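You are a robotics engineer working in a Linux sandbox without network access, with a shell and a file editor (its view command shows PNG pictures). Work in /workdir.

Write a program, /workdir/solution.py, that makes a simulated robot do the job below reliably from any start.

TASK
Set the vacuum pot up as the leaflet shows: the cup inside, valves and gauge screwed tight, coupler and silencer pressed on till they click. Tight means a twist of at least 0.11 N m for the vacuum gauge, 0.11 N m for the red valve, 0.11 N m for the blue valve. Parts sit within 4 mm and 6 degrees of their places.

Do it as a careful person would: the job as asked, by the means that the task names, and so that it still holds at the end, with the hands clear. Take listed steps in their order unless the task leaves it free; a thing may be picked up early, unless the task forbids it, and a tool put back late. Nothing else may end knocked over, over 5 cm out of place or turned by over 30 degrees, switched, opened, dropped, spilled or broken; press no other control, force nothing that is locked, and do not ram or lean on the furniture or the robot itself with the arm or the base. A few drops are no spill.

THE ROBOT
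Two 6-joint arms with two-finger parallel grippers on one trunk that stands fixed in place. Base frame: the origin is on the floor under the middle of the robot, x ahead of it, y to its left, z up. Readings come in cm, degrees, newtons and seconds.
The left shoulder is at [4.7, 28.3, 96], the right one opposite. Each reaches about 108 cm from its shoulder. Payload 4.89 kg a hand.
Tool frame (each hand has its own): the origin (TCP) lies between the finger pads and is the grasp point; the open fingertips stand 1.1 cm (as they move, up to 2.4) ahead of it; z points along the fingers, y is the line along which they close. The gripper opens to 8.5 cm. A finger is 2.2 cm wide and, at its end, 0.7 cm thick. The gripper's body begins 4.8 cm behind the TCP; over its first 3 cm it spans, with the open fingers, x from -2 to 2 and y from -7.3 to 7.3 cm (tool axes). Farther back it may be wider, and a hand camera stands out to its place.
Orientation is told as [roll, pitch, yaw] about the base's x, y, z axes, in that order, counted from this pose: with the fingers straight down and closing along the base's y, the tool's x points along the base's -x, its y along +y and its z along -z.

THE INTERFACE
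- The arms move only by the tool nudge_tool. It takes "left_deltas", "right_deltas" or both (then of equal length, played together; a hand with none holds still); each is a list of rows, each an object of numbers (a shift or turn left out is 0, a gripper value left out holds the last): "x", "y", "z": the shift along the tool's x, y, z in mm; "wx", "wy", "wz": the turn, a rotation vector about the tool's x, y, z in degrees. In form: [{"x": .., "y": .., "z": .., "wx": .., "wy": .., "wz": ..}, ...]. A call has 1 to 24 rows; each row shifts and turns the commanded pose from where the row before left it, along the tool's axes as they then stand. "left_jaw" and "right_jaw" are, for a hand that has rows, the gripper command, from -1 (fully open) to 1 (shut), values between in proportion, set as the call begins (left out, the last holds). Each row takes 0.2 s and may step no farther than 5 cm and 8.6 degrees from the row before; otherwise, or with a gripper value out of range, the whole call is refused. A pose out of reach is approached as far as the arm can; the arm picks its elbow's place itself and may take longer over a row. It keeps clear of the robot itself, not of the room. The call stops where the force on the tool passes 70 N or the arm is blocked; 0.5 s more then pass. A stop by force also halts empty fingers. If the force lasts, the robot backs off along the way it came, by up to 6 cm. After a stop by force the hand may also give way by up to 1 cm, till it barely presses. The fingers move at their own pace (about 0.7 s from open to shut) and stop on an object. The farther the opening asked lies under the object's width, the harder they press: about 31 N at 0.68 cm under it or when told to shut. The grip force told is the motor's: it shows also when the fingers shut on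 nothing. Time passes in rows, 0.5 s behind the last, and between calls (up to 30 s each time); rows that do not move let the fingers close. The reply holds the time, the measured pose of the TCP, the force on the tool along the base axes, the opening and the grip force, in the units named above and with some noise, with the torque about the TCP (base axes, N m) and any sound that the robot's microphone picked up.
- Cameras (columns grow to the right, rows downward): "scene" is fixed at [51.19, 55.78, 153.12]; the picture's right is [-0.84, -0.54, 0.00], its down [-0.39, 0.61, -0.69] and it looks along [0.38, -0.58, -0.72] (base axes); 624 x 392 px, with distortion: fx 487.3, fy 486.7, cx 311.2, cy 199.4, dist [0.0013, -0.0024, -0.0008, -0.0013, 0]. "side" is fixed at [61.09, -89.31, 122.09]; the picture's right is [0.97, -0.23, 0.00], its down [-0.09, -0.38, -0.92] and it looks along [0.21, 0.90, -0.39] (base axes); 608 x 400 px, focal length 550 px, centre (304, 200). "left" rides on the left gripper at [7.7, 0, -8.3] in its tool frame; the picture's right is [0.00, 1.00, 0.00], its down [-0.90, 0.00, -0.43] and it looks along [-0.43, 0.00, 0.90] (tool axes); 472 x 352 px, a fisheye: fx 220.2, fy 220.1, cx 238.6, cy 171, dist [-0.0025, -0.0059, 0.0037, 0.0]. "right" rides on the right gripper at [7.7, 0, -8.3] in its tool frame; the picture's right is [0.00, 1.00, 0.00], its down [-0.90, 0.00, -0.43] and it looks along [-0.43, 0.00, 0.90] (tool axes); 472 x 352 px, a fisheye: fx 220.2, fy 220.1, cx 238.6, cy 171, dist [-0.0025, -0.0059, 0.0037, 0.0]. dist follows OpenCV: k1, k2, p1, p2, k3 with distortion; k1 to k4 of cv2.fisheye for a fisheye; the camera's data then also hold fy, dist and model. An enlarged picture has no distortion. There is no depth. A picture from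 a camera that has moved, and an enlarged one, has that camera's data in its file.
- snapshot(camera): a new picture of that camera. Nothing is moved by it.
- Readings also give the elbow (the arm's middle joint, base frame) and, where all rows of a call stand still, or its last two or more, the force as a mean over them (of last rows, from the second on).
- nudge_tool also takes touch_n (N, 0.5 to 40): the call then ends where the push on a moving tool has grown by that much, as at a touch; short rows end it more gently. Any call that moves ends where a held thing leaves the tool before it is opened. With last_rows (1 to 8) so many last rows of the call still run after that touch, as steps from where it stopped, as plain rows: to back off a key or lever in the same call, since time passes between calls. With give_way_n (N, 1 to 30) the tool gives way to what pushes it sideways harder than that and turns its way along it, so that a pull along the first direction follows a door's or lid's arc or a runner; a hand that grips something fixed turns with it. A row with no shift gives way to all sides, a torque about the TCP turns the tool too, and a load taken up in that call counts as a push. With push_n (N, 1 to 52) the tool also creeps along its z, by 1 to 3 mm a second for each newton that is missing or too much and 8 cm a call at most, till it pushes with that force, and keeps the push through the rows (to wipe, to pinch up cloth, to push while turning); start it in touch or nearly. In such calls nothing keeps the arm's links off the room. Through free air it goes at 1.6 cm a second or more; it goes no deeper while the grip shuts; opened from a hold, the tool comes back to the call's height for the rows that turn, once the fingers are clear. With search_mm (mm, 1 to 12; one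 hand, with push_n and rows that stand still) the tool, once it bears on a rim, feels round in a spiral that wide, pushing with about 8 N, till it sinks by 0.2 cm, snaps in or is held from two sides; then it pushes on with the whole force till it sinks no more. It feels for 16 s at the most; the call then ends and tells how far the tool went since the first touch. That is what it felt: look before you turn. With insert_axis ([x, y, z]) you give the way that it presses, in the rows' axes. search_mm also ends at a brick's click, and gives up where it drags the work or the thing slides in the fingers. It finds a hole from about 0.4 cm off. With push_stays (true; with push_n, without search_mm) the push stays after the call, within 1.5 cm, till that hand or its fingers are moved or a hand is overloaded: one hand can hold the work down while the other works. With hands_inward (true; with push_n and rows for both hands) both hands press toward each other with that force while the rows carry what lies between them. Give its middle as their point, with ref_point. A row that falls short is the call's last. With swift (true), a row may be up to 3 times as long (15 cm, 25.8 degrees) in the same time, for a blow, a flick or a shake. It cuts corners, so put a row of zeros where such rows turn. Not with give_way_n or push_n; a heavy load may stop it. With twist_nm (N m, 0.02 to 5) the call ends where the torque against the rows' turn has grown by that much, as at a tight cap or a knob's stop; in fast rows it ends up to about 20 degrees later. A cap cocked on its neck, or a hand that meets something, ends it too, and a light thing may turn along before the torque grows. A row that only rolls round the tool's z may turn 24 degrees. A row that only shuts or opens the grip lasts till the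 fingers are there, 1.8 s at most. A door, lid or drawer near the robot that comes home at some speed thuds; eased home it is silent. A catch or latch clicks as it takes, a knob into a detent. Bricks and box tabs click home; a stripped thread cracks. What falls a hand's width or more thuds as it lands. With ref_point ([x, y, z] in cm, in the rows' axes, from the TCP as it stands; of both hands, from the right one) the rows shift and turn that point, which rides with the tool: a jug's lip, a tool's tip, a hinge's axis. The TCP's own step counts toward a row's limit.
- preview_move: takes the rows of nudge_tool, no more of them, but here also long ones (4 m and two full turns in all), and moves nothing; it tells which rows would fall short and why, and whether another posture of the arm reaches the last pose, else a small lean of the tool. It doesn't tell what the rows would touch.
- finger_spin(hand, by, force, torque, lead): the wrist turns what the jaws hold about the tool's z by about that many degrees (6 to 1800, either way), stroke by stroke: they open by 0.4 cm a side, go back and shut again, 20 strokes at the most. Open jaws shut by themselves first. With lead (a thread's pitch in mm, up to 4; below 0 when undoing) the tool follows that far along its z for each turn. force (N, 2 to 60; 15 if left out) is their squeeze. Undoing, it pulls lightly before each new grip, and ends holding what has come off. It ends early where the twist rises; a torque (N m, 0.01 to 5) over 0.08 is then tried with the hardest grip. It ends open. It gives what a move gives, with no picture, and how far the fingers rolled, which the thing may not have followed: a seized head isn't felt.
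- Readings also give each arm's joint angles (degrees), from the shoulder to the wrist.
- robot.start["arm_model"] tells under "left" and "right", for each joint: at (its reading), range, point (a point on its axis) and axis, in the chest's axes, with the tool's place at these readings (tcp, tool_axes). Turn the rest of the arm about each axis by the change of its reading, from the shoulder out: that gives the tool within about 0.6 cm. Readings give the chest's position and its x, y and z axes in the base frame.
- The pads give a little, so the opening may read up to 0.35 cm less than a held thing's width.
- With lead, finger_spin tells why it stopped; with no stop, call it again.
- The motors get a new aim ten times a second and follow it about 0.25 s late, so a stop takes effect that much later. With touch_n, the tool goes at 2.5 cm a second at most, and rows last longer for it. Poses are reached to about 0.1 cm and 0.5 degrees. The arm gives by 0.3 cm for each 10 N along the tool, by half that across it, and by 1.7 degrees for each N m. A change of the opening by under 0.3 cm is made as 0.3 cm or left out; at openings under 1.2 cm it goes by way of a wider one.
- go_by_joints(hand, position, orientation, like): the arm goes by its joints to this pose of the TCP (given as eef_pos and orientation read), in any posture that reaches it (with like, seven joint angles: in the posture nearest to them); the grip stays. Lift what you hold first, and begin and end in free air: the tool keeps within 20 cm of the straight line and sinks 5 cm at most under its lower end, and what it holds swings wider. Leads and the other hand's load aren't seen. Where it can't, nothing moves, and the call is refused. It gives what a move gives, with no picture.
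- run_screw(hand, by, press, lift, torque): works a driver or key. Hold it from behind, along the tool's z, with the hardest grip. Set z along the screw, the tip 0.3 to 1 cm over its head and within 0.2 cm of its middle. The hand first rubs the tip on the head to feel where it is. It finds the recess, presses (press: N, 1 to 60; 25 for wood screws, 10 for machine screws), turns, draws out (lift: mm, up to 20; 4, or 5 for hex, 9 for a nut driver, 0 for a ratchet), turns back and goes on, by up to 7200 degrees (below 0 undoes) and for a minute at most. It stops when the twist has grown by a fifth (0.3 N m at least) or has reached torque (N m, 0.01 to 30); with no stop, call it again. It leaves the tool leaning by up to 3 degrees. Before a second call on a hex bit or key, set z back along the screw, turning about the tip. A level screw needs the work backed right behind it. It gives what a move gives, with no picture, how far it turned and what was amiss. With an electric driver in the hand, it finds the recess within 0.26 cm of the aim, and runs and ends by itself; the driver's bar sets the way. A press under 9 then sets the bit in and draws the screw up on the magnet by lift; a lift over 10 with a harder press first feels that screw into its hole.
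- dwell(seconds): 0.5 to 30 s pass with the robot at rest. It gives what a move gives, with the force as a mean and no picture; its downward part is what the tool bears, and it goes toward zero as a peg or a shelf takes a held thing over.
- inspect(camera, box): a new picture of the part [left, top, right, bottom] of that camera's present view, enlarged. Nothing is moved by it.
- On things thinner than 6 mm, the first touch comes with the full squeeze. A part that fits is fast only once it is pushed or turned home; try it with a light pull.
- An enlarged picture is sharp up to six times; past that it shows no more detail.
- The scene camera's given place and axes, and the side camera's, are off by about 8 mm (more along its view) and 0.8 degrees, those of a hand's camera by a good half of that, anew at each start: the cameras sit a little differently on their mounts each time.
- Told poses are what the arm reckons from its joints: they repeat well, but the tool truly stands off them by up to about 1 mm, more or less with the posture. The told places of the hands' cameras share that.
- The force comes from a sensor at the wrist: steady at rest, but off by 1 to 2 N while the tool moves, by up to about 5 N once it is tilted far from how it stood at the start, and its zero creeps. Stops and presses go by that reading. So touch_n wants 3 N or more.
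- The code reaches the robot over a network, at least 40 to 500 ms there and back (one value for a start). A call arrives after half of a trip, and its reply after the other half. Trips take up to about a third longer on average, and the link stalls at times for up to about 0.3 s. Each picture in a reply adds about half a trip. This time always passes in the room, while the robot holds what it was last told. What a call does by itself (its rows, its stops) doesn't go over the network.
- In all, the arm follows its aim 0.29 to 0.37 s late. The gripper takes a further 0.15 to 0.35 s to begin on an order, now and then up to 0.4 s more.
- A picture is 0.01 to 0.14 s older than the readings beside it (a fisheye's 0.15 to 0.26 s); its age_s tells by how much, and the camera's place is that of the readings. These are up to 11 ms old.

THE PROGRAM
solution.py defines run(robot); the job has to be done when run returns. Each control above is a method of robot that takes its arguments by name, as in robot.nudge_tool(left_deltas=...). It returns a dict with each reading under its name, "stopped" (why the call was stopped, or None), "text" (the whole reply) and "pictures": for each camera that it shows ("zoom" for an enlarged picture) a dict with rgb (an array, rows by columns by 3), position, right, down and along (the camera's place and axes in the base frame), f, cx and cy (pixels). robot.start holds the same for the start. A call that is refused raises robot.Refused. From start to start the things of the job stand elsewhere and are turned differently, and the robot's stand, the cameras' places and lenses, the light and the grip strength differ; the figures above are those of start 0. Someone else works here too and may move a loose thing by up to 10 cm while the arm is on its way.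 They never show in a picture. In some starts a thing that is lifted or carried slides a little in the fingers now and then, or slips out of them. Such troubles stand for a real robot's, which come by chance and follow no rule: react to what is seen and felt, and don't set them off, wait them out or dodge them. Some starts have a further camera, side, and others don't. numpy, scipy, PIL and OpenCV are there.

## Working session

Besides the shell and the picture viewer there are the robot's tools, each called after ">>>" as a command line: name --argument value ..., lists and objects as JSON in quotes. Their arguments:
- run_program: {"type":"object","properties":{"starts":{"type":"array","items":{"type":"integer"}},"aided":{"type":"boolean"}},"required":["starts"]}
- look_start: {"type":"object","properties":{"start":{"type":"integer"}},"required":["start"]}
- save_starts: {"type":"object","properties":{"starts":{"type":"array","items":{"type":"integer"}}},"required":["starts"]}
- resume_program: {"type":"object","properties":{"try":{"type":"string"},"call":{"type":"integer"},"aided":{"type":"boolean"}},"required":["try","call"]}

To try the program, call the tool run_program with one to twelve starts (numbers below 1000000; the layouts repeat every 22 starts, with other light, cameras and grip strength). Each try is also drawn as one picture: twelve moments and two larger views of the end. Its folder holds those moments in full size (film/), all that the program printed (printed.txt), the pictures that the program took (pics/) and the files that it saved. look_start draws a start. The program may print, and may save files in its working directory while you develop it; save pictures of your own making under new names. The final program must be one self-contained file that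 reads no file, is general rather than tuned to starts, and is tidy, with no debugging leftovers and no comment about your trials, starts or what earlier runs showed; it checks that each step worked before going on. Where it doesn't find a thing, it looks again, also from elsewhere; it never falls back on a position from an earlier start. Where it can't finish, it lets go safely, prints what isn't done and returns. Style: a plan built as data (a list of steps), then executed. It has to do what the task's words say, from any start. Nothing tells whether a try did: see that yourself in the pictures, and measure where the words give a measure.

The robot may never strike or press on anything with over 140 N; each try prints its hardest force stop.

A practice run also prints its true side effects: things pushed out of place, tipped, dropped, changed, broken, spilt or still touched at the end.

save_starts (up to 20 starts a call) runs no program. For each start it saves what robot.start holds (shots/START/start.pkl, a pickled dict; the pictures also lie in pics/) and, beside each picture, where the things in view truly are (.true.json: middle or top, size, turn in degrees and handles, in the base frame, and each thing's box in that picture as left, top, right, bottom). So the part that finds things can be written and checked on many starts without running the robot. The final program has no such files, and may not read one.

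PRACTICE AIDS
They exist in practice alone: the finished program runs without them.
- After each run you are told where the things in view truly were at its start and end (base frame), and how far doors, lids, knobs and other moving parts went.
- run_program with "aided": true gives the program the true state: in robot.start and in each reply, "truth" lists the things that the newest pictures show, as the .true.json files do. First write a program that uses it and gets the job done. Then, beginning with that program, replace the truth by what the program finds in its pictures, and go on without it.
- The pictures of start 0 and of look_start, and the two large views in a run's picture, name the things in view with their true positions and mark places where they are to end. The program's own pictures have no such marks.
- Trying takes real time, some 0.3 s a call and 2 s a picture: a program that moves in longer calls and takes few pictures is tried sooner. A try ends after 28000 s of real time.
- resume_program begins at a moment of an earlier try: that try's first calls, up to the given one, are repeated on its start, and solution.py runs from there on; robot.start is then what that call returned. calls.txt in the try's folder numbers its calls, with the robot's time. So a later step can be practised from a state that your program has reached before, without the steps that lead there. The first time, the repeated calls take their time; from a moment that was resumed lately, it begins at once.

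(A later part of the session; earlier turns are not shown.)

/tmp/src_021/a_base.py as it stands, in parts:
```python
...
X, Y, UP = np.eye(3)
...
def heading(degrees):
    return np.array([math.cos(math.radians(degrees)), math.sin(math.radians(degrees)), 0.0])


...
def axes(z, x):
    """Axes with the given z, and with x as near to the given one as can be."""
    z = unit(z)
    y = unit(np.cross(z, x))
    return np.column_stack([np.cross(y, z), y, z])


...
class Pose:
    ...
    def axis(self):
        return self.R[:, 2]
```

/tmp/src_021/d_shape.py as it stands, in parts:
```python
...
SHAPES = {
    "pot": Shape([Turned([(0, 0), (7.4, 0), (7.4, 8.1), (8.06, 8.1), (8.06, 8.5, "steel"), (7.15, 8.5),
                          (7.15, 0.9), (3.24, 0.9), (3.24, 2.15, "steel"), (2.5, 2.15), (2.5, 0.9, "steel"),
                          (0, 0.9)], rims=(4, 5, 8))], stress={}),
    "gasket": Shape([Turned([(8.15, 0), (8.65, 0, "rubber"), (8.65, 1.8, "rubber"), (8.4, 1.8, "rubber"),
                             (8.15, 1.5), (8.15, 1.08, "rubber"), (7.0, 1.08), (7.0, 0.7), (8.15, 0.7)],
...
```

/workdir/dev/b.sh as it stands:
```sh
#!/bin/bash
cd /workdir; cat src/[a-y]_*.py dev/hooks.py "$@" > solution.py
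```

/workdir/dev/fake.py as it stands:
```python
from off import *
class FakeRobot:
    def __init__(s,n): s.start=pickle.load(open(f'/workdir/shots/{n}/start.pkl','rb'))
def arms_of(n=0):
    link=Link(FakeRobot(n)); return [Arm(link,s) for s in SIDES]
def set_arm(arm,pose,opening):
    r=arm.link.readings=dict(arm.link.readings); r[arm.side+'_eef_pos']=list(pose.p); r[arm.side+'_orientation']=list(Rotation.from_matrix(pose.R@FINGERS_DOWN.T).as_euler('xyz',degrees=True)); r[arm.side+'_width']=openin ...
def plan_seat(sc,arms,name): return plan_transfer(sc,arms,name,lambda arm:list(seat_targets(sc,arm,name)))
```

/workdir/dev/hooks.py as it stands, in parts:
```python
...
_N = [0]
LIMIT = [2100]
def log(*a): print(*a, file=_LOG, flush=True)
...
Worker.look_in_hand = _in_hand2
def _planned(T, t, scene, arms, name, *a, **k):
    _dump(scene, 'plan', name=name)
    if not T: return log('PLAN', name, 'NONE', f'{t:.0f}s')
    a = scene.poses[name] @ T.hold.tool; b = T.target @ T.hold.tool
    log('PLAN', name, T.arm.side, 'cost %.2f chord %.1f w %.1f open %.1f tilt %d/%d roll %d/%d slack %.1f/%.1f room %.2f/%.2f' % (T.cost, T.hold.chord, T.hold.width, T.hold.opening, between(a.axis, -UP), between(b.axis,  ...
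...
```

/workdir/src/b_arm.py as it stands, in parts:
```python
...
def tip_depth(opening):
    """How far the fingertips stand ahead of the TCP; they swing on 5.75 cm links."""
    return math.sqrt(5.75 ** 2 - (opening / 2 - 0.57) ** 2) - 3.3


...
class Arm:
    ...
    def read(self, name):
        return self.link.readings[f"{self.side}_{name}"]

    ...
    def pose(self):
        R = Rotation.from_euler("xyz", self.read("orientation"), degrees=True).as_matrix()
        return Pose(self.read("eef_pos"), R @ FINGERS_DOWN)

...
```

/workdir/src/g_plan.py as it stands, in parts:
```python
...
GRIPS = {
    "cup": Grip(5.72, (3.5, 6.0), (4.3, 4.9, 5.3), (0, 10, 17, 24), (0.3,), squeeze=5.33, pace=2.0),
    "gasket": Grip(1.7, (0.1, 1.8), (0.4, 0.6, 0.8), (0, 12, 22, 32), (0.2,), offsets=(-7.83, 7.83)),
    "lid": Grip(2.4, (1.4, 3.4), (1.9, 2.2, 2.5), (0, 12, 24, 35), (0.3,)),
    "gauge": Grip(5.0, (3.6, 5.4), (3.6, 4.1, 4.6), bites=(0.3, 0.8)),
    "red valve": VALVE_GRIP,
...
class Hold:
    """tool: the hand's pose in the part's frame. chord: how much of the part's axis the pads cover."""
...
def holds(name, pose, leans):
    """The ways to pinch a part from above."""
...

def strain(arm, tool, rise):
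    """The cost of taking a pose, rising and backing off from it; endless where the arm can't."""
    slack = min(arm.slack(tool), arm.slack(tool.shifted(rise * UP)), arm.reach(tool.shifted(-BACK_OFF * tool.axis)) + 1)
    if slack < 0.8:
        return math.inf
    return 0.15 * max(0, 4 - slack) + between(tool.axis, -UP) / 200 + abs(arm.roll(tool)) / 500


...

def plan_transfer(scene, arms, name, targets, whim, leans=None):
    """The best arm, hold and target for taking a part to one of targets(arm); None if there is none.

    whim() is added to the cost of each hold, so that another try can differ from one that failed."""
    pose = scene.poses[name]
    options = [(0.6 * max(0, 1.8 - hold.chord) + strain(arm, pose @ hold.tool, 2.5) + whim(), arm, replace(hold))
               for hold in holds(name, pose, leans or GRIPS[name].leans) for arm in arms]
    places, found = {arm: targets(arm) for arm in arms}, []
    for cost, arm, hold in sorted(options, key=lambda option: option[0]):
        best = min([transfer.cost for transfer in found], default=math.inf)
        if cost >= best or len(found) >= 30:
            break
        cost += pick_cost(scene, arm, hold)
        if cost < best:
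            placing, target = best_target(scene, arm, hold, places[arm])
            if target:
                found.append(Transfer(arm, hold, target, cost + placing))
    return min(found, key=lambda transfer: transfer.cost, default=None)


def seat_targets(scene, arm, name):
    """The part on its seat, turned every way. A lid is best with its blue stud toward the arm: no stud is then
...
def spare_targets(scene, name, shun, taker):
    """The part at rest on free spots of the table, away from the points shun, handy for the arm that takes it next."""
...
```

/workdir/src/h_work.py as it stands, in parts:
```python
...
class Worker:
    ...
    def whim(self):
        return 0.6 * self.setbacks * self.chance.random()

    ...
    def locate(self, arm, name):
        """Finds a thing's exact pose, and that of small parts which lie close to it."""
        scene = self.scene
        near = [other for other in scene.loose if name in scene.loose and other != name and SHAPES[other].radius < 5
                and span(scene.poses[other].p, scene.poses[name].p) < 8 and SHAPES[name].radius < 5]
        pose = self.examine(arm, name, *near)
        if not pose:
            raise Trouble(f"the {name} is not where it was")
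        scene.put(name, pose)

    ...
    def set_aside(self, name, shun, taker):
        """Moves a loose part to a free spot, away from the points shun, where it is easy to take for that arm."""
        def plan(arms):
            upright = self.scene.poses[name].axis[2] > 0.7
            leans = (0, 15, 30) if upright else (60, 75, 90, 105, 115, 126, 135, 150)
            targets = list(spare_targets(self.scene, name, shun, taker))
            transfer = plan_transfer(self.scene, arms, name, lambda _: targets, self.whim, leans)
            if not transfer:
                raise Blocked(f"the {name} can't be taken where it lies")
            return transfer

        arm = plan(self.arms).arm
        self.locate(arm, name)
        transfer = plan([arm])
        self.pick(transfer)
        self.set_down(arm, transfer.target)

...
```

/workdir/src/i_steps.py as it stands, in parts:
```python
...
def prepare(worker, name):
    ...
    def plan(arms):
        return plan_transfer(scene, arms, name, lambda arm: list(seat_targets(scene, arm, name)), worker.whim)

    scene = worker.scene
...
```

```bash
cd /workdir; python - <<'E'
def sub(f, a, b):
    s = open(f).read(); assert s.count(a) == 1, (f, a[:60], s.count(a)); open(f, 'w').write(s.replace(a, b))
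def between(f, a, b, new):
    s = open(f).read(); i = s.index(a); j = s.index(b, i); open(f, 'w').write(s[:i] + new + s[j:])
f='src/g_plan.py'
sub(f, '''def strain(''', '''def end_holds(name, pose):
    """The ways to pinch a lying part end to end, as is needed where it lies close along something."""
    shape, around = SHAPES[name], pose.R.T @ axes(pose.axis, UP)
    for tilt, flip, aside, bite in product(range(-45, 46, 15), (1, -1), (0, -0.5, 0.5), (0.25, 0.5)):
        z, y = -around @ heading(tilt), flip * UP
        R = np.column_stack([np.cross(y, z), y, z])
        yield Hold(name, Pose(shape.middle + R @ [aside, 0, bite - tip_depth(shape.height)], R), shape.height, bite)


def spare_holds(name, pose):
    """The ways to pinch a part that is only to be put down elsewhere on the table."""
    if pose.axis[2] > 0.7:
        return list(holds(name, pose, (0, 15, 30, 45)))
    sideways = holds(name, pose, (60, 75, 90, 105, 115, 126, 135, 150))
    return [*sideways, *(end_holds(name, pose) if abs(pose.axis[2]) < 0.3 else ())]


def strain(''')
between(f, 'def plan_transfer(', '    places, found =', '''def plan_transfer(scene, arms, candidates, targets, whim):
    """The best arm, hold and target for taking a part to one of targets(arm); None if there is none.

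    whim() is added to the cost of each of the candidate holds, so that another try can differ from one that failed."""
    options = [(0.6 * max(0, 1.8 - hold.chord) + strain(arm, scene.poses[hold.name] @ hold.tool, 2.5) + whim(),
                arm, replace(hold)) for hold in candidates for arm in arms]
''')
between('src/h_work.py', '            upright = self.scene.poses[name]', '            if not transfer:', '''            targets = list(spare_targets(scene, name, shun, taker))
            transfer = plan_transfer(scene, arms, spare_holds(name, scene.poses[name]), lambda _: targets, self.whim)
''')
sub('src/h_work.py', "        arm = plan(self.arms).arm\n", "        scene = self.scene\n        arm = plan(self.arms).arm\n")
sub('src/i_steps.py', "        return plan_transfer(scene, arms, name, lambda arm: list(seat_targets(scene, arm, name)), worker.whim)\n",
 "        candidates = holds(name, scene.poses[name], GRIPS[name].leans)\n        return plan_transfer(scene, arms, candidates, lambda arm: list(seat_targets(scene, arm, name)), worker.whim)\n")
sub('dev/hooks.py', '''def _planned(T, t, scene, arms, name, *a, **k):
''', '''def _planned(T, t, scene, arms, *a, **k):
    import sys; name = sys._getframe(2).f_locals['name']
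''')
sub('dev/fake.py', "plan_transfer(sc,arms,name,lambda arm:list(seat_targets(sc,arm,name)))", "plan_transfer(sc,arms,holds(name,sc.poses[name],GRIPS[name].leans),lambda arm:list(seat_targets(sc,arm,name)),lambda:0)")
E
cd dev; export OMP_NUM_THREADS=1; (python dry.py -v 021_start5 021_start8 > /tmp/d1.txt 2>&1 &); timeout 570 python dry.py -v 021_start2:1 2>&1 | tail -n 9; sleep 100; grep -A1 -E 'red|gas|sil' /tmp/d1.txt | cut -c1-220
```

```text
        way [90. -4. 80.] [90. -4. 83.] [88. -3. 97.] [81. 18. 97.] [81. 18. 91.] 0.6s
      gauL0.2 tilt 1/0 [74. 37. 74.] [90. 18. 85.]
        way [74. 37. 81.] [83. 30. 84.] [83. 30. 92.] [90. 18. 92.] [90. 18. 92.] 0.1s
      couL1.4(aside) tilt 15/15 [74. 20. 75.] [83. 30. 75.]
      couL1.6 tilt 35/54 [83. 30. 75.] [87. 10. 89.]
        way [80. 30. 79.] [80. 30. 79.] [80. 30. 98.] [86. 12. 98.] [86. 12. 95.] 0.3s
      silR2.1 tilt 10/84 [65. -2. 75.] [82. 16. 89.]
        way [66. -2. 79.] [77.  1. 79.] [77.  1. 96.] [80. 15. 96.] [80. 15. 93.] 0.1s
021_start2:1 cupL0.2 gasR2.0 lidL0.7 redR0.7 bluL3.3 gauL0.2 couL1.4(aside) couL1.6 silR2.1 pot [86. 15.] rows 2265 high 305 waycpu 0.6 103s
      gasL2.0 tilt 12/12 [95. 31. 74.] [97.  4. 82.]
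        way [91. 38. 79.] [91. 38. 79.] [91. 38. 90.] [93. 10. 90.] [93. 10. 87.] 0.2s
--
      redL2.2 tilt 13/65 [70.  1. 75.] [91. 34. 85.]
        way [72.  3. 80.] [72.  3. 86.] [85. 22. 86.] [85. 22. 94.] [90. 36. 94.] [90. 36. 91.] 0.7s
--
      silL2.7 tilt 13/84 [ 77. -23.  75.] [84. 36. 89.]
        way [ 76. -23.  79.] [ 76. -23.  82.] [85. 22. 82.] [85. 22. 96.] [82. 36. 96.] [82. 36. 93.] 0.3s
021_start5 cupL1.8 gasL2.0 lidR1.2 redL2.2!noporch bluL0.6 gauL0.0 couL3.5 silL2.7 pot [88. 38.] rows 2162 high 271 waycpu 0.7 125s
```

```bash
cd /workdir; pkill -f dry.py; sed -i 's/LIMIT = \[2100\]/LIMIT = [1900]/' dev/hooks.py; dev/b.sh; python -c "import ast;ast.parse(open('solution.py').read())"
```

```text
(no output)
```

>>> run_program --starts '[9,10,11,12,13,14,15,16]' --aided true

```text
start 9: the program ran to its end; ended at 1464 s after 547 calls; force stops 0; side effects: none; picture: runs/023_start9/film.png
truly, at the start (base frame, cm): vacuum pot middle [85.3, 5.6, 78.2], turned -92.0 degrees; silicone cup middle [70.0, 28.7, 77.0], turned 179.0 degrees; gasket middle [88.0, 32.7, 74.9], turned 21.0 degrees; pot lid middle [90.0, -16.7, 75.8], turned 126.0 degrees; red valve middle [74.3, -15.8, 75.0], turned 143.0 degrees; blue valve middle [66.4, -11.2, 75.3], turned -142.0 degrees; vacuum gauge middle [70.0, 13.2, 77.6], turned -102.0 degrees; hose coupler middle [65.7, 5.8, 75.0], turned 80.0 degrees; silencer middle [67.5, -18.9, 74.8], turned -19.0 degrees; thumb nut middle [82.5, 72.0, 85.3], turned -90.0 degrees; clogged roller middle [82.5, 72.0, 80.7], turned -90.0 degrees; fittings board middle [70.3, 3.0, 74.9], turned -90.0 degrees
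truly, at the end (base frame, cm): vacuum pot middle [84.3, 21.3, 78.2], turned -91.0 degrees; silicone cup middle [84.3, 21.2, 77.9], turned 179.0 degrees; gasket middle [84.3, 21.4, 82.7], turned 21.0 degrees; pot lid middle [84.2, 21.3, 84.7], turned -1.0 degrees; red valve middle [88.1, 19.3, 87.3], turned 173.0 degrees; blue valve middle [80.0, 19.2, 87.3], turned -114.0 degrees; vacuum gauge middle [84.3, 25.8, 87.3], turned -103.0 degrees; hose coupler middle [88.1, 19.0, 91.1], turned -119.0 degrees; silencer middle [80.3, 19.1, 90.6], turned 118.0 degrees; thumb nut middle [82.5, 72.0, 85.3], turned -90.0 degrees
[432] Trouble with the coupler clicked onto the red valve: the coupler is not where it was.
[547] END cpu 296

start 10: the program ran to its end; ended at 1249 s after 518 calls; force stops 0; side effects: none; picture: runs/023_start10/film.png
truly, at the start (base frame, cm): vacuum pot middle [86.8, 7.4, 78.2], turned -1.0 degrees; silicone cup middle [64.4, 36.3, 77.0], turned -36.0 degrees; gasket middle [80.6, 38.6, 74.9], turned 102.0 degrees; pot lid middle [81.6, -13.7, 75.8], turned 155.0 degrees; red valve middle [74.3, 20.1, 75.0], turned -42.0 degrees; blue valve middle [72.7, 0.6, 75.0], turned 161.0 degrees; vacuum gauge middle [60.5, 17.5, 76.7], turned 178.0 degrees; hose coupler middle [66.5, -20.0, 75.0], turned -134.0 degrees; silencer middle [63.2, -18.4, 74.8], turned 110.0 degrees; fittings board middle [65.3, 3.0, 74.9], turned -90.0 degrees; thumb nut middle [77.5, 72.0, 85.3], turned -90.0 degrees; clogged roller middle [77.5, 72.0, 80.7], turned -90.0 degrees
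truly, at the end (base frame, cm): vacuum pot middle [86.7, 29.0, 78.2], turned -1.0 degrees; silicone cup middle [86.7, 28.8, 77.9], turned -36.0 degrees; gasket middle [86.7, 29.0, 82.7], turned 99.0 degrees; pot lid middle [86.6, 29.0, 84.7], turned -15.0 degrees; red valve middle [90.0, 25.9, 87.3], turned 115.0 degrees; blue valve middle [82.5, 27.7, 87.3], turned 57.0 degrees; vacuum gauge middle [87.8, 33.3, 87.3], turned 177.0 degrees; hose coupler middle [89.8, 25.8, 91.1], turned -117.0 degrees; silencer middle [82.3, 27.8, 90.6], turned 119.0 degrees; thumb nut middle [77.5, 72.0, 85.3], turned -90.0 degrees; clogged roller middle [77.5, 72.0, 80.7], turned -90.0 degrees
[518] END cpu 277

start 11: the program ran to its end; ended at 1370 s after 508 calls; force stops 0; side effects: none; picture: runs/023_start11/film.png
truly, at the start (base frame, cm): vacuum pot middle [85.3, 0.4, 78.2], turned -93.0 degrees; silicone cup middle [63.5, 16.3, 77.0], turned -143.0 degrees; gasket middle [82.8, 29.4, 74.9], turned 30.0 degrees; pot lid middle [87.7, -18.7, 75.8], turned 91.0 degrees; red valve middle [60.1, 5.4, 75.0], turned 69.0 degrees; blue valve middle [66.8, 9.1, 75.4], turned 114.0 degrees; vacuum gauge middle [65.6, -27.7, 76.7], turned -82.0 degrees; hose coupler middle [70.3, -15.7, 75.0], turned 8.0 degrees; silencer middle [75.8, -11.3, 74.8], turned 167.0 degrees; fittings board middle [65.3, -7.0, 74.9], turned -90.0 degrees; thumb nut middle [77.5, 62.0, 85.3], turned -90.0 degrees
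truly, at the end (base frame, cm): vacuum pot middle [84.2, 20.0, 78.2], turned -94.0 degrees; silicone cup middle [84.3, 19.9, 77.9], turned -145.0 degrees; gasket middle [84.2, 20.0, 82.7], turned 42.0 degrees; pot lid middle [84.1, 20.0, 84.7], turned -21.0 degrees; red valve middle [86.7, 16.7, 87.3], turned -144.0 degrees; blue valve middle [79.9, 19.5, 87.3], turned 128.0 degrees; vacuum gauge middle [85.7, 24.2, 87.3], turned -85.0 degrees; hose coupler middle [86.9, 16.5, 91.1], turned -166.0 degrees; silencer middle [79.6, 19.3, 90.6], turned 123.0 degrees; thumb nut middle [77.5, 62.0, 85.3], turned -90.0 degrees; clogged roller middle [77.5, 62.0, 80.7], turned -90.0 degrees; scrap tray middle [70.0, 74.0, 75.6], turned -90.0 degrees
[508] END cpu 271

start 12: the program ran to its end; ended at 1287 s after 532 calls; force stops 0; side effects: none; picture: runs/023_start12/film.png
truly, at the start (base frame, cm): vacuum pot middle [91.5, 4.9, 78.2], turned 98.0 degrees; silicone cup middle [71.2, 22.6, 77.0], turned 75.0 degrees; gasket middle [86.4, 26.7, 74.9], turned -93.0 degrees; pot lid middle [92.5, -22.3, 75.8], turned 94.0 degrees; red valve middle [66.2, -10.3, 75.0], turned -7.0 degrees; blue valve middle [83.1, -9.0, 75.0], turned -34.0 degrees; vacuum gauge middle [71.6, 14.2, 76.7], turned -121.0 degrees; hose coupler middle [77.6, 4.2, 75.0], turned 63.0 degrees; silencer middle [75.0, -22.3, 74.8], turned -148.0 degrees; fittings board middle [70.3, -2.0, 74.9], turned -90.0 degrees
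truly, at the end (base frame, cm): vacuum pot middle [85.2, 26.6, 78.2], turned 97.0 degrees; silicone cup middle [85.2, 26.5, 77.9], turned 59.0 degrees; gasket middle [85.1, 26.6, 82.7], turned -95.0 degrees; pot lid middle [85.0, 26.5, 84.7], turned 44.0 degrees; red valve middle [68.5, -10.8, 75.0], turned -8.0 degrees; blue valve middle [83.8, 22.5, 87.3], turned -168.0 degrees; vacuum gauge middle [81.9, 29.7, 87.3], turned -123.0 degrees; hose coupler middle [77.6, 4.2, 75.0], turned 63.0 degrees; silencer middle [75.0, -22.3, 74.8], turned -148.0 degrees; thumb nut middle [82.5, 67.0, 85.3], turned -90.0 degrees; clogged roller middle [82.5, 67.0, 80.7], turned -90.0 degrees
[167] Trouble with the red valve tight on the red stud: the fingers did not get hold of the red valve.
[369] Trouble with the red valve tight on the red stud: the fingers did not get hold of the red valve.
[410] Trouble with the red valve tight on the red stud: the fingers did not get hold of the red valve.
[448] Trouble with the red valve tight on the red stud: the fingers did not get hold of the red valve.
[488] Trouble with the red valve tight on the red stud: the fingers did not get hold of the red valve.
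[529] Trouble with the red valve tight on the red stud: the fingers did not get hold of the red valve.
[532] NOT DONE: the red valve tight on the red stud.
[532] NOT DONE: the silencer clicked onto the blue valve.
[532] NOT DONE: the coupler clicked onto the red valve.
[532] END cpu 363

start 13: the program ran to its end; ended at 566 s after 230 calls; force stops 0; side effects: none; picture: runs/023_start13/film.png
truly, at the start (base frame, cm): vacuum pot middle [91.9, -2.1, 78.2], turned -90.0 degrees; silicone cup middle [74.9, 19.6, 77.0], turned 103.0 degrees; gasket middle [94.5, 27.1, 74.9], turned -168.0 degrees; pot lid middle [92.5, -22.2, 75.8], turned 108.0 degrees; red valve middle [76.8, -28.3, 75.0], turned -41.0 degrees; blue valve middle [84.9, 4.0, 75.3], turned 161.0 degrees; vacuum gauge middle [76.2, 0.4, 77.6], turned -90.0 degrees; hose coupler middle [81.3, -6.6, 75.0], turned 176.0 degrees; silencer middle [72.5, 9.6, 74.8], turned -43.0 degrees; fittings board middle [76.2, -8.1, 74.9], turned -90.0 degrees
truly, at the end (base frame, cm): vacuum pot middle [91.9, -2.1, 78.2], turned -90.0 degrees; silicone cup middle [91.9, -2.0, 77.9], turned 103.0 degrees; gasket middle [91.9, -2.1, 82.7], turned -169.0 degrees; pot lid middle [91.8, -2.1, 84.7], turned 18.0 degrees; red valve middle [76.8, -28.3, 75.0], turned -41.0 degrees; blue valve middle [84.9, 4.0, 75.3], turned 161.0 degrees; vacuum gauge middle [76.2, 0.4, 77.6], turned -90.0 degrees; hose coupler middle [81.3, -6.6, 75.0], turned 176.0 degrees; silencer middle [72.5, 9.6, 74.8], turned -43.0 degrees
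[133] Trouble with the pot within reach: the blue valve can't be taken where it lies.
[152] Trouble with the pot within reach: the blue valve can't be taken where it lies.
[171] Trouble with the pot within reach: the blue valve can't be taken where it lies.
[190] Trouble with the pot within reach: the blue valve can't be taken where it lies.
[209] Trouble with the pot within reach: the blue valve can't be taken where it lies.
[228] Trouble with the pot within reach: the blue valve can't be taken where it lies.
[230] NOT DONE: the pot within reach.
[230] NOT DONE: the blue valve tight on the blue stud.
[230] NOT DONE: the red valve tight on the red stud.
[230] NOT DONE: the gauge tight on the black stud.
[230] NOT DONE: the silencer clicked onto the blue valve.
[230] NOT DONE: the coupler clicked onto the red valve.
[230] END cpu 276

start 14: the program ran to its end; ended at 989 s after 424 calls; force stops 0; side effects: none; picture: runs/023_start14/film.png
truly, at the start (base frame, cm): vacuum pot middle [90.4, -0.6, 78.2], turned -103.0 degrees; silicone cup middle [71.0, 25.1, 77.0], turned -28.0 degrees; gasket middle [86.0, 28.5, 74.9], turned -5.0 degrees; pot lid middle [89.7, -27.0, 75.8], turned -143.0 degrees; red valve middle [66.8, -17.2, 75.0], turned -8.0 degrees; blue valve middle [67.1, 16.3, 75.0], turned -43.0 degrees; vacuum gauge middle [74.5, -6.0, 77.6], turned -105.0 degrees; hose coupler middle [77.7, 13.8, 75.0], turned -62.0 degrees; silencer middle [73.2, -21.2, 74.8], turned 93.0 degrees; fittings board middle [72.6, -2.3, 74.9], turned -95.0 degrees
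truly, at the end (base frame, cm): vacuum pot middle [90.4, -0.6, 78.2], turned -103.0 degrees; silicone cup middle [90.4, -0.6, 77.9], turned -39.0 degrees; gasket middle [86.0, 28.5, 74.9], turned -5.0 degrees; pot lid middle [89.7, -27.0, 75.8], turned -143.0 degrees; red valve middle [66.8, -17.2, 75.0], turned -8.0 degrees; blue valve middle [67.1, 16.3, 75.0], turned -43.0 degrees; vacuum gauge middle [74.5, -6.0, 77.6], turned -105.0 degrees; hose coupler middle [77.7, 13.8, 75.0], turned -62.0 degrees; silencer middle [73.2, -21.2, 74.8], turned 93.0 degrees; thumb nut middle [82.5, 62.0, 85.3], turned -90.0 degrees; clogged roller middle [82.5, 62.0, 80.7], turned -90.0 degrees
[62] Trouble with the cup in the pot: the left arm fell short: stopped in row 6 (left hand): the held thing left the tool; the commanded pose is now the measured one.
[64] While letting go: the cup does not sit in the fingers as it should.
[112] Trouble with the cup in the pot: the left arm fell short: stopped in row 9 (left hand): the held thing left the tool; the commanded pose is now the measured one.
[114] While letting go: the cup does not sit in the fingers as it should.
[194] Trouble with the cup in the pot: the cup is not to be seen.
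[270] Trouble with the cup in the pot: the cup is not to be seen.
[346] Trouble with the cup in the pot: the cup is not to be seen.
[422] Trouble with the cup in the pot: the cup is not to be seen.
[424] NOT DONE: the cup in the pot.
[424] NOT DONE: the gasket on the rim.
[424] NOT DONE: the lid in the gasket.
[424] NOT DONE: the pot within reach.
[424] NOT DONE: the blue valve tight on the blue stud.
[424] NOT DONE: the red valve tight on the red stud.
[424] NOT DONE: the gauge tight on the black stud.
[424] NOT DONE: the silencer clicked onto the blue valve.
[424] NOT DONE: the coupler clicked onto the red valve.
[424] END cpu 422

start 15: the program ran to its end; ended at 1706 s after 622 calls; force stops 0; side effects: none; picture: runs/023_start15/film.png
truly, at the start (base frame, cm): vacuum pot middle [93.9, 1.3, 78.2], turned 89.0 degrees; silicone cup middle [73.7, 15.7, 77.0], turned 8.0 degrees; gasket middle [90.5, 23.4, 74.9], turned 79.0 degrees; pot lid middle [96.6, -26.8, 75.8], turned -109.0 degrees; red valve middle [75.8, -33.3, 75.0], turned 91.0 degrees; blue valve middle [81.9, -29.9, 75.0], turned -164.0 degrees; vacuum gauge middle [76.3, 4.4, 77.6], turned 167.0 degrees; hose coupler middle [90.6, -13.1, 75.0], turned 40.0 degrees; silencer middle [69.0, -23.3, 74.8], turned -99.0 degrees; fittings board middle [76.8, -8.4, 74.9], turned -84.0 degrees; thumb nut middle [87.5, 57.0, 85.3], turned -90.0 degrees
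truly, at the end (base frame, cm): vacuum pot middle [84.4, 18.5, 78.2], turned 85.0 degrees; silicone cup middle [84.4, 18.4, 77.9], turned 4.0 degrees; gasket middle [84.3, 18.5, 82.7], turned 88.0 degrees; pot lid middle [84.1, 18.5, 84.7], turned -23.0 degrees; red valve middle [86.7, 15.1, 87.3], turned -140.0 degrees; blue valve middle [79.6, 18.2, 87.3], turned -158.0 degrees; vacuum gauge middle [85.9, 22.6, 87.3], turned 163.0 degrees; hose coupler middle [86.8, 14.9, 91.1], turned 90.0 degrees; silencer middle [79.7, 18.0, 90.6], turned 86.0 degrees; thumb nut middle [87.5, 57.0, 85.3], turned -90.0 degrees
[292] Trouble with the blue valve tight on the blue stud: the blue valve does not sit right.
[506] Trouble with the coupler clicked onto the red valve: the coupler has moved.
[622] END cpu 425

start 16: the program ran to its end; ended at 1843 s after 635 calls; force stops 1, the hardest at 70 N; side effects: none; picture: runs/023_start16/film.png
truly, at the start (base frame, cm): vacuum pot middle [84.7, -1.9, 78.2], turned -106.0 degrees; silicone cup middle [66.9, 23.0, 77.0], turned 139.0 degrees; gasket middle [86.3, 22.7, 74.9], turned -100.0 degrees; pot lid middle [84.4, -28.4, 75.8], turned -31.0 degrees; red valve middle [67.4, -35.1, 75.0], turned -109.0 degrees; blue valve middle [62.0, 10.2, 75.0], turned 16.0 degrees; vacuum gauge middle [60.4, -13.2, 76.7], turned 1.0 degrees; hose coupler middle [60.0, -29.0, 75.0], turned -159.0 degrees; silencer middle [68.3, -8.7, 75.7], turned 68.0 degrees; thumb nut middle [77.5, 57.0, 85.3], turned -90.0 degrees; clogged roller middle [77.5, 57.0, 80.7], turned -90.0 degrees; fittings board middle [68.6, -3.7, 74.9], turned -90.0 degrees
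truly, at the end (base frame, cm): vacuum pot middle [80.0, -5.8, 78.2], turned -105.0 degrees; silicone cup middle [80.1, -5.8, 77.9], turned 140.0 degrees; gasket middle [80.2, -5.7, 82.7], turned -105.0 degrees; pot lid middle [80.2, -5.6, 84.7], turned -23.0 degrees; red valve middle [82.7, -9.2, 87.3], turned -94.0 degrees; blue valve middle [75.9, -6.0, 87.3], turned 147.0 degrees; vacuum gauge middle [82.0, -1.5, 87.3], turned -80.0 degrees; hose coupler middle [83.0, -9.2, 91.1], turned -139.0 degrees; silencer middle [75.8, -6.2, 90.6], turned 90.0 degrees; thumb nut middle [77.5, 57.0, 85.3], turned -90.0 degrees; clogged roller middle [77.5, 57.0, 80.7], turned -90.0 degrees; scrap tray middle [70.0, 69.0, 75.6], turned -90.0 degrees
[330] Trouble with the gauge tight on the black stud: the gauge has moved.
[535] Trouble with the silencer clicked onto the blue valve: the left arm fell short: stopped in row 21 (left hand): the force on the tool passed its limit at 70 N (the readings are from after the stop); the commanded pose is now the measured one.
[635] END cpu 452
```

```bash
cd /workdir; wc -l src/*.py dev/*.py; cat dev/b.sh dev/lg.sh
```

```text
    99 src/a_base.py
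   170 src/b_arm.py
   207 src/c_view.py
   245 src/d_shape.py
   128 src/e_fit.py
   330 src/f_find.py
   351 src/g_plan.py
   325 src/h_work.py
   238 src/i_steps.py
    41 dev/cal1.py
    30 dev/cal2.py
    25 dev/dim1.py
    49 dev/dim2.py
    76 dev/dry.py
    26 dev/e1.py
    23 dev/e10.py
    26 dev/e11.py
    14 dev/e12.py
    21 dev/e13.py
    41 dev/e2.py
    18 dev/e3.py
    22 dev/e4.py
    47 dev/e5.py
     4 dev/e6.py
    21 dev/e7.py
     7 dev/e8.py
     6 dev/e9.py
    14 dev/f1.py
     8 dev/fake.py
   108 dev/hooks.py
    69 dev/hooks_old.py
    23 dev/lay.py
    68 dev/lib0.py
     8 dev/mkdump.py
    67 dev/off.py
     8 dev/resume.py
    14 dev/sheet.py
    15 dev/sr.py
    25 dev/t1.py
    12 dev/t10.py
    15 dev/t11.py
     9 dev/t12.py
    12 dev/t2.py
    10 dev/t3.py
    13 dev/t4.py
    25 dev/t5.py
    22 dev/t6.py
    18 dev/t7.py
    14 dev/t8.py
    13 dev/t9.py
    89 dev/vis0.py
    12 dev/x.py
  3281 total
#!/bin/bash
cd /workdir; cat src/[a-y]_*.py dev/hooks.py "$@" > solution.py
#!/bin/bash
# lg.sh run from to
awk -v a=$2 -v b=$3 '/^  \[/{n=substr($1,2,length($1)-2)+0} n>=a && n<=b' /workdir/runs/$1*/log.txt | sed 's/nudge_ deltas=//; s/\.0\b//g' | cut -c1-${4:-250}
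```

```bash
cd /workdir; cat src/a_base.py src/b_arm.py
```

```text
import math
import re
from collections import Counter
from dataclasses import dataclass, field, replace
from functools import lru_cache
from itertools import chain, combinations, islice, product

import cv2
import numpy as np
from scipy.spatial import cKDTree
from scipy.spatial.transform import Rotation

SIDES = ("left", "right")
X, Y, UP = np.eye(3)


class Trouble(Exception):
    """A step did not come out as it should."""


# ---------------------------------------------------------------- geometry

def unit(v):
    v = np.asarray(v, float)
    return v / (np.linalg.norm(v, axis=-1, keepdims=True) + 1e-12)


def flat(v):
    return np.asarray(v, float) * [1, 1, 0]


def span(a, b):
    """Level distance between two points."""
    return math.hypot(a[0] - b[0], a[1] - b[1])


def heading(degrees):
    return np.array([math.cos(math.radians(degrees)), math.sin(math.radians(degrees)), 0.0])


def bearing(v):
    return math.degrees(math.atan2(v[1], v[0]))


def between(a, b):
    """Angle between two directions, in degrees."""
    return math.degrees(math.acos(np.clip(unit(a) @ unit(b), -1, 1)))


def wrap(degrees):
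    return (degrees + 180) % 360 - 180


def turn(rotvec):
    """Matrix (or stack of matrices) of a rotation vector in degrees."""
    return Rotation.from_rotvec(rotvec, degrees=True).as_matrix()


def turn_of(matrix):
    return Rotation.from_matrix(matrix).as_rotvec(degrees=True)


def axes(z, x):
    """Axes with the given z, and with x as near to the given one as can be."""
    z = unit(z)
    y = unit(np.cross(z, x))
    return np.column_stack([np.cross(y, z), y, z])


@dataclass
class Pose:
    p: np.ndarray
    R: np.ndarray = field(default_factory=lambda: np.eye(3))

    def __post_init__(self):
        self.p = np.array(self.p, float)

    def __matmul__(self, other):
        return Pose(self.p + self.R @ other.p, self.R @ other.R)

    def __call__(self, points):
        return self.p + np.asarray(points, float) @ self.R.T

    def local(self, points):
        return (np.asarray(points, float) - self.p) @ self.R

    def inverse(self):
        return Pose(-self.R.T @ self.p, self.R.T)

    def shifted(self, by):
        return Pose(self.p + by, self.R)

    def at_height(self, z):
        return Pose([self.p[0], self.p[1], z], self.R)

    @property
    def axis(self):
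        return self.R[:, 2]


# ---------------------------------------------------------------- arms

FULL_OPENING = 8.5
PAD_HALF, PAD_LENGTH = 1.1, 3.74
ROLL_LIMIT = 168.0
CAMERA = Pose([7.7, 0, -8.3], axes([-0.431, 0, 0.902], Y))
FINGERS_DOWN = np.diag([-1.0, 1.0, -1.0])
BALL = unit([corner for corner in product((-1, 0, 1), (-1, 0, 1), (-1, 0)) if any(corner)])


def tip_depth(opening):
    """How far the fingertips stand ahead of the TCP; they swing on 5.75 cm links."""
    return math.sqrt(5.75 ** 2 - (opening / 2 - 0.57) ** 2) - 3.3


class Link:
    """The robot's controls, with the newest readings."""

    def __init__(self, robot):
        self.robot = robot
        self.readings = robot.start
        self.clicked = False

    def call(self, control, **arguments):
        reply = getattr(self.robot, control)(**arguments)
        if "left_eef_pos" in reply:
            self.readings = reply
        self.clicked |= bool(re.search(r"heard:.*(snap|click)", reply["text"]))
        return reply

    def take_click(self):
        """Whether a click was heard since this was last asked."""
        clicked, self.clicked = self.clicked, False
        return clicked


class Arm:
    """One arm: its kinematics, its readings and its plain moves."""

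    def __init__(self, link, side):
        self.link, self.side = link, side
        model = link.robot.start["arm_model"][side]
        base, shoulder, _, elbow, wrist1, wrist2, wrist3 = np.array(model["point"], float)
        across = unit(model["axis"][1])
        self.base = base + link.readings["chest position"]
        self.upper = np.linalg.norm(np.cross(elbow - shoulder, across))
        self.fore = np.linalg.norm(np.cross(wrist1 - elbow, across))
        self.offset = (wrist2 - base) @ across
        self.knuckle = abs((wrist3 - wrist2) @ unit(model["axis"][5]))
        self.hand = abs((model["tcp"] - wrist2) @ unit(model["axis"][6]))
        self.aim = self.pose
        self.parking = Pose([48, 1.25 * self.base[1], 105], FINGERS_DOWN)
        self.mount, self.cast = np.zeros(6), np.zeros(3)

    def read(self, name):
        return self.link.readings[f"{self.side}_{name}"]

    @property
    def pose(self):
        R = Rotation.from_euler("xyz", self.read("orientation"), degrees=True).as_matrix()
        return Pose(self.read("eef_pos"), R @ FINGERS_DOWN)

    @property
    def opening(self):
        return self.read("width")

    @property
    def twist(self):
        """The torque on the tool about the upright."""
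        return self.read("moment")[2]

    def outward(self, point):
        return unit(flat(point - self.base))

    def leaning(self, p, tilt):
        """The tool at a point, with its fingers tilted outwards from straight down."""
        out = self.outward(p)
        return Pose(p, turn(np.cross(out, UP) * tilt) @ axes(-UP, -out))

    def wrist(self, p, z):
        """For a TCP and finger direction: the wrist's centre, the shoulder's axis, the knuckle's."""
        centre = p - self.hand * z
        lean = math.degrees(math.asin(np.clip(self.offset / span(centre, self.base), -1, 1)))
        across = heading(bearing(centre - self.base) - lean + 90)
        return centre, across, unit(np.cross(z, across))

    def roll(self, pose):
        knuckle = self.wrist(pose.p, pose.axis)[2]
        return math.degrees(math.atan2(knuckle @ pose.R[:, 1], -knuckle @ pose.R[:, 0]))

    def with_roll(self, p, z, roll):
        return Pose(p, axes(z, -self.wrist(p, z)[2]) @ turn(UP * roll))

    def reach(self, pose):
        """How much reach is left at a pose (cm)."""
        centre, across, knuckle = self.wrist(pose.p, pose.axis)
        return self.upper + self.fore - np.linalg.norm(np.cross(centre - self.knuckle * knuckle - self.base, across))

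    def slack(self, pose):
        """The reach left, or less near the ends of the wrist's ranges; negative where the arm can't take the pose."""
        sideways = np.sign(self.offset) * self.wrist(pose.p, pose.axis)[1] @ pose.axis
        return min(self.reach(pose), 0.3 * (ROLL_LIMIT - abs(self.roll(pose))), 30 * (0.84 - abs(sideways - 0.07)))

    def bulk(self, pose):
        """Points round the wrist's housings."""
        centre, across, knuckle = self.wrist(pose.p, pose.axis)
        hubs = centre - self.knuckle * knuckle + np.outer([-8, 0, 8], across)
        return (np.vstack([hubs, centre])[:, None] + 7 * BALL).reshape(-1, 3)

    def leg(self, a, b, step, swing):
        """Poses from a to b: straight for the TCP, and the way round that the wrist allows."""
        roll_a, roll_b = self.roll(a), self.roll(b)
        tip, whole = unit(np.cross(a.axis, b.axis)) * between(a.axis, b.axis), turn_of(a.R.T @ b.R)

        def directly(t):
            return Pose(a.p + t * (b.p - a.p), a.R @ turn(whole * t))

        def by_roll(t):
            return self.with_roll(a.p + t * (b.p - a.p), turn(tip * t) @ a.axis, roll_a + t * (roll_b - roll_a))

        rolls = [self.roll(directly(t)) for t in np.linspace(0, 1, 5)]
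        at = directly if np.linalg.norm(whole) < 100 and np.abs(np.diff(rolls)).max() < 60 else by_roll
        count = max(math.ceil(np.linalg.norm(b.p - a.p) / step), 1 if at is directly else 4)
        for _ in range(5):
            poses = [at(t) for t in np.linspace(0, 1, count + 1)]
            widest = max(np.linalg.norm(turn_of(p.R.T @ q.R)) for p, q in zip(poses, poses[1:]))
            if widest <= swing:
                break
            count = min(math.ceil(count * widest / swing), count + 40)
        return poses[1:]

    def route(self, stops, start=None, step=4.5, swing=7.8):
        poses = [start or self.aim]
        for stop in stops:
            poses += self.leg(poses[-1], stop, step, swing)
        return poses[1:]

    def rows(self, poses):
        rows = []
        for a, b in zip([self.aim] + poses, poses):
            numbers = np.r_[10 * a.local(b.p), turn_of(a.R.T @ b.R)].round(4)
            rows.append(dict(zip(("x", "y", "z", "wx", "wy", "wz"), map(float, numbers))))
        return rows

    def play(self, poses, opening=None, **options):
        """Follows the poses, a row for each, until the end or a stop. Gives the last reply."""
        if opening is not None:
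            options[f"{self.side}_jaw"] = float(np.clip(1 - 2 * opening / FULL_OPENING, -1, 1))
        for first in range(0, len(poses), 24):
            batch = poses[first:first + 24]
            reply = self.link.call("nudge_tool", **{f"{self.side}_deltas": self.rows(batch)}, **options)
            self.aim = batch[-1]
            if reply["stopped"] or "out of reach" in reply["text"] or "push_n" in options:
                self.aim = self.pose
                break
        return reply

    def go(self, *stops, step=4.5, swing=7.8, rest=0, **options):
        poses = self.route(stops, step=step, swing=swing)
        reply = self.play(poses + poses[-1:] * rest, **options)
        if rest:
            self.aim = self.pose
        return reply

    def grip(self, opening):
        if self.play([self.aim], opening=opening)["stopped"]:
            self.play([self.aim], opening=opening)
        return self.opening
```

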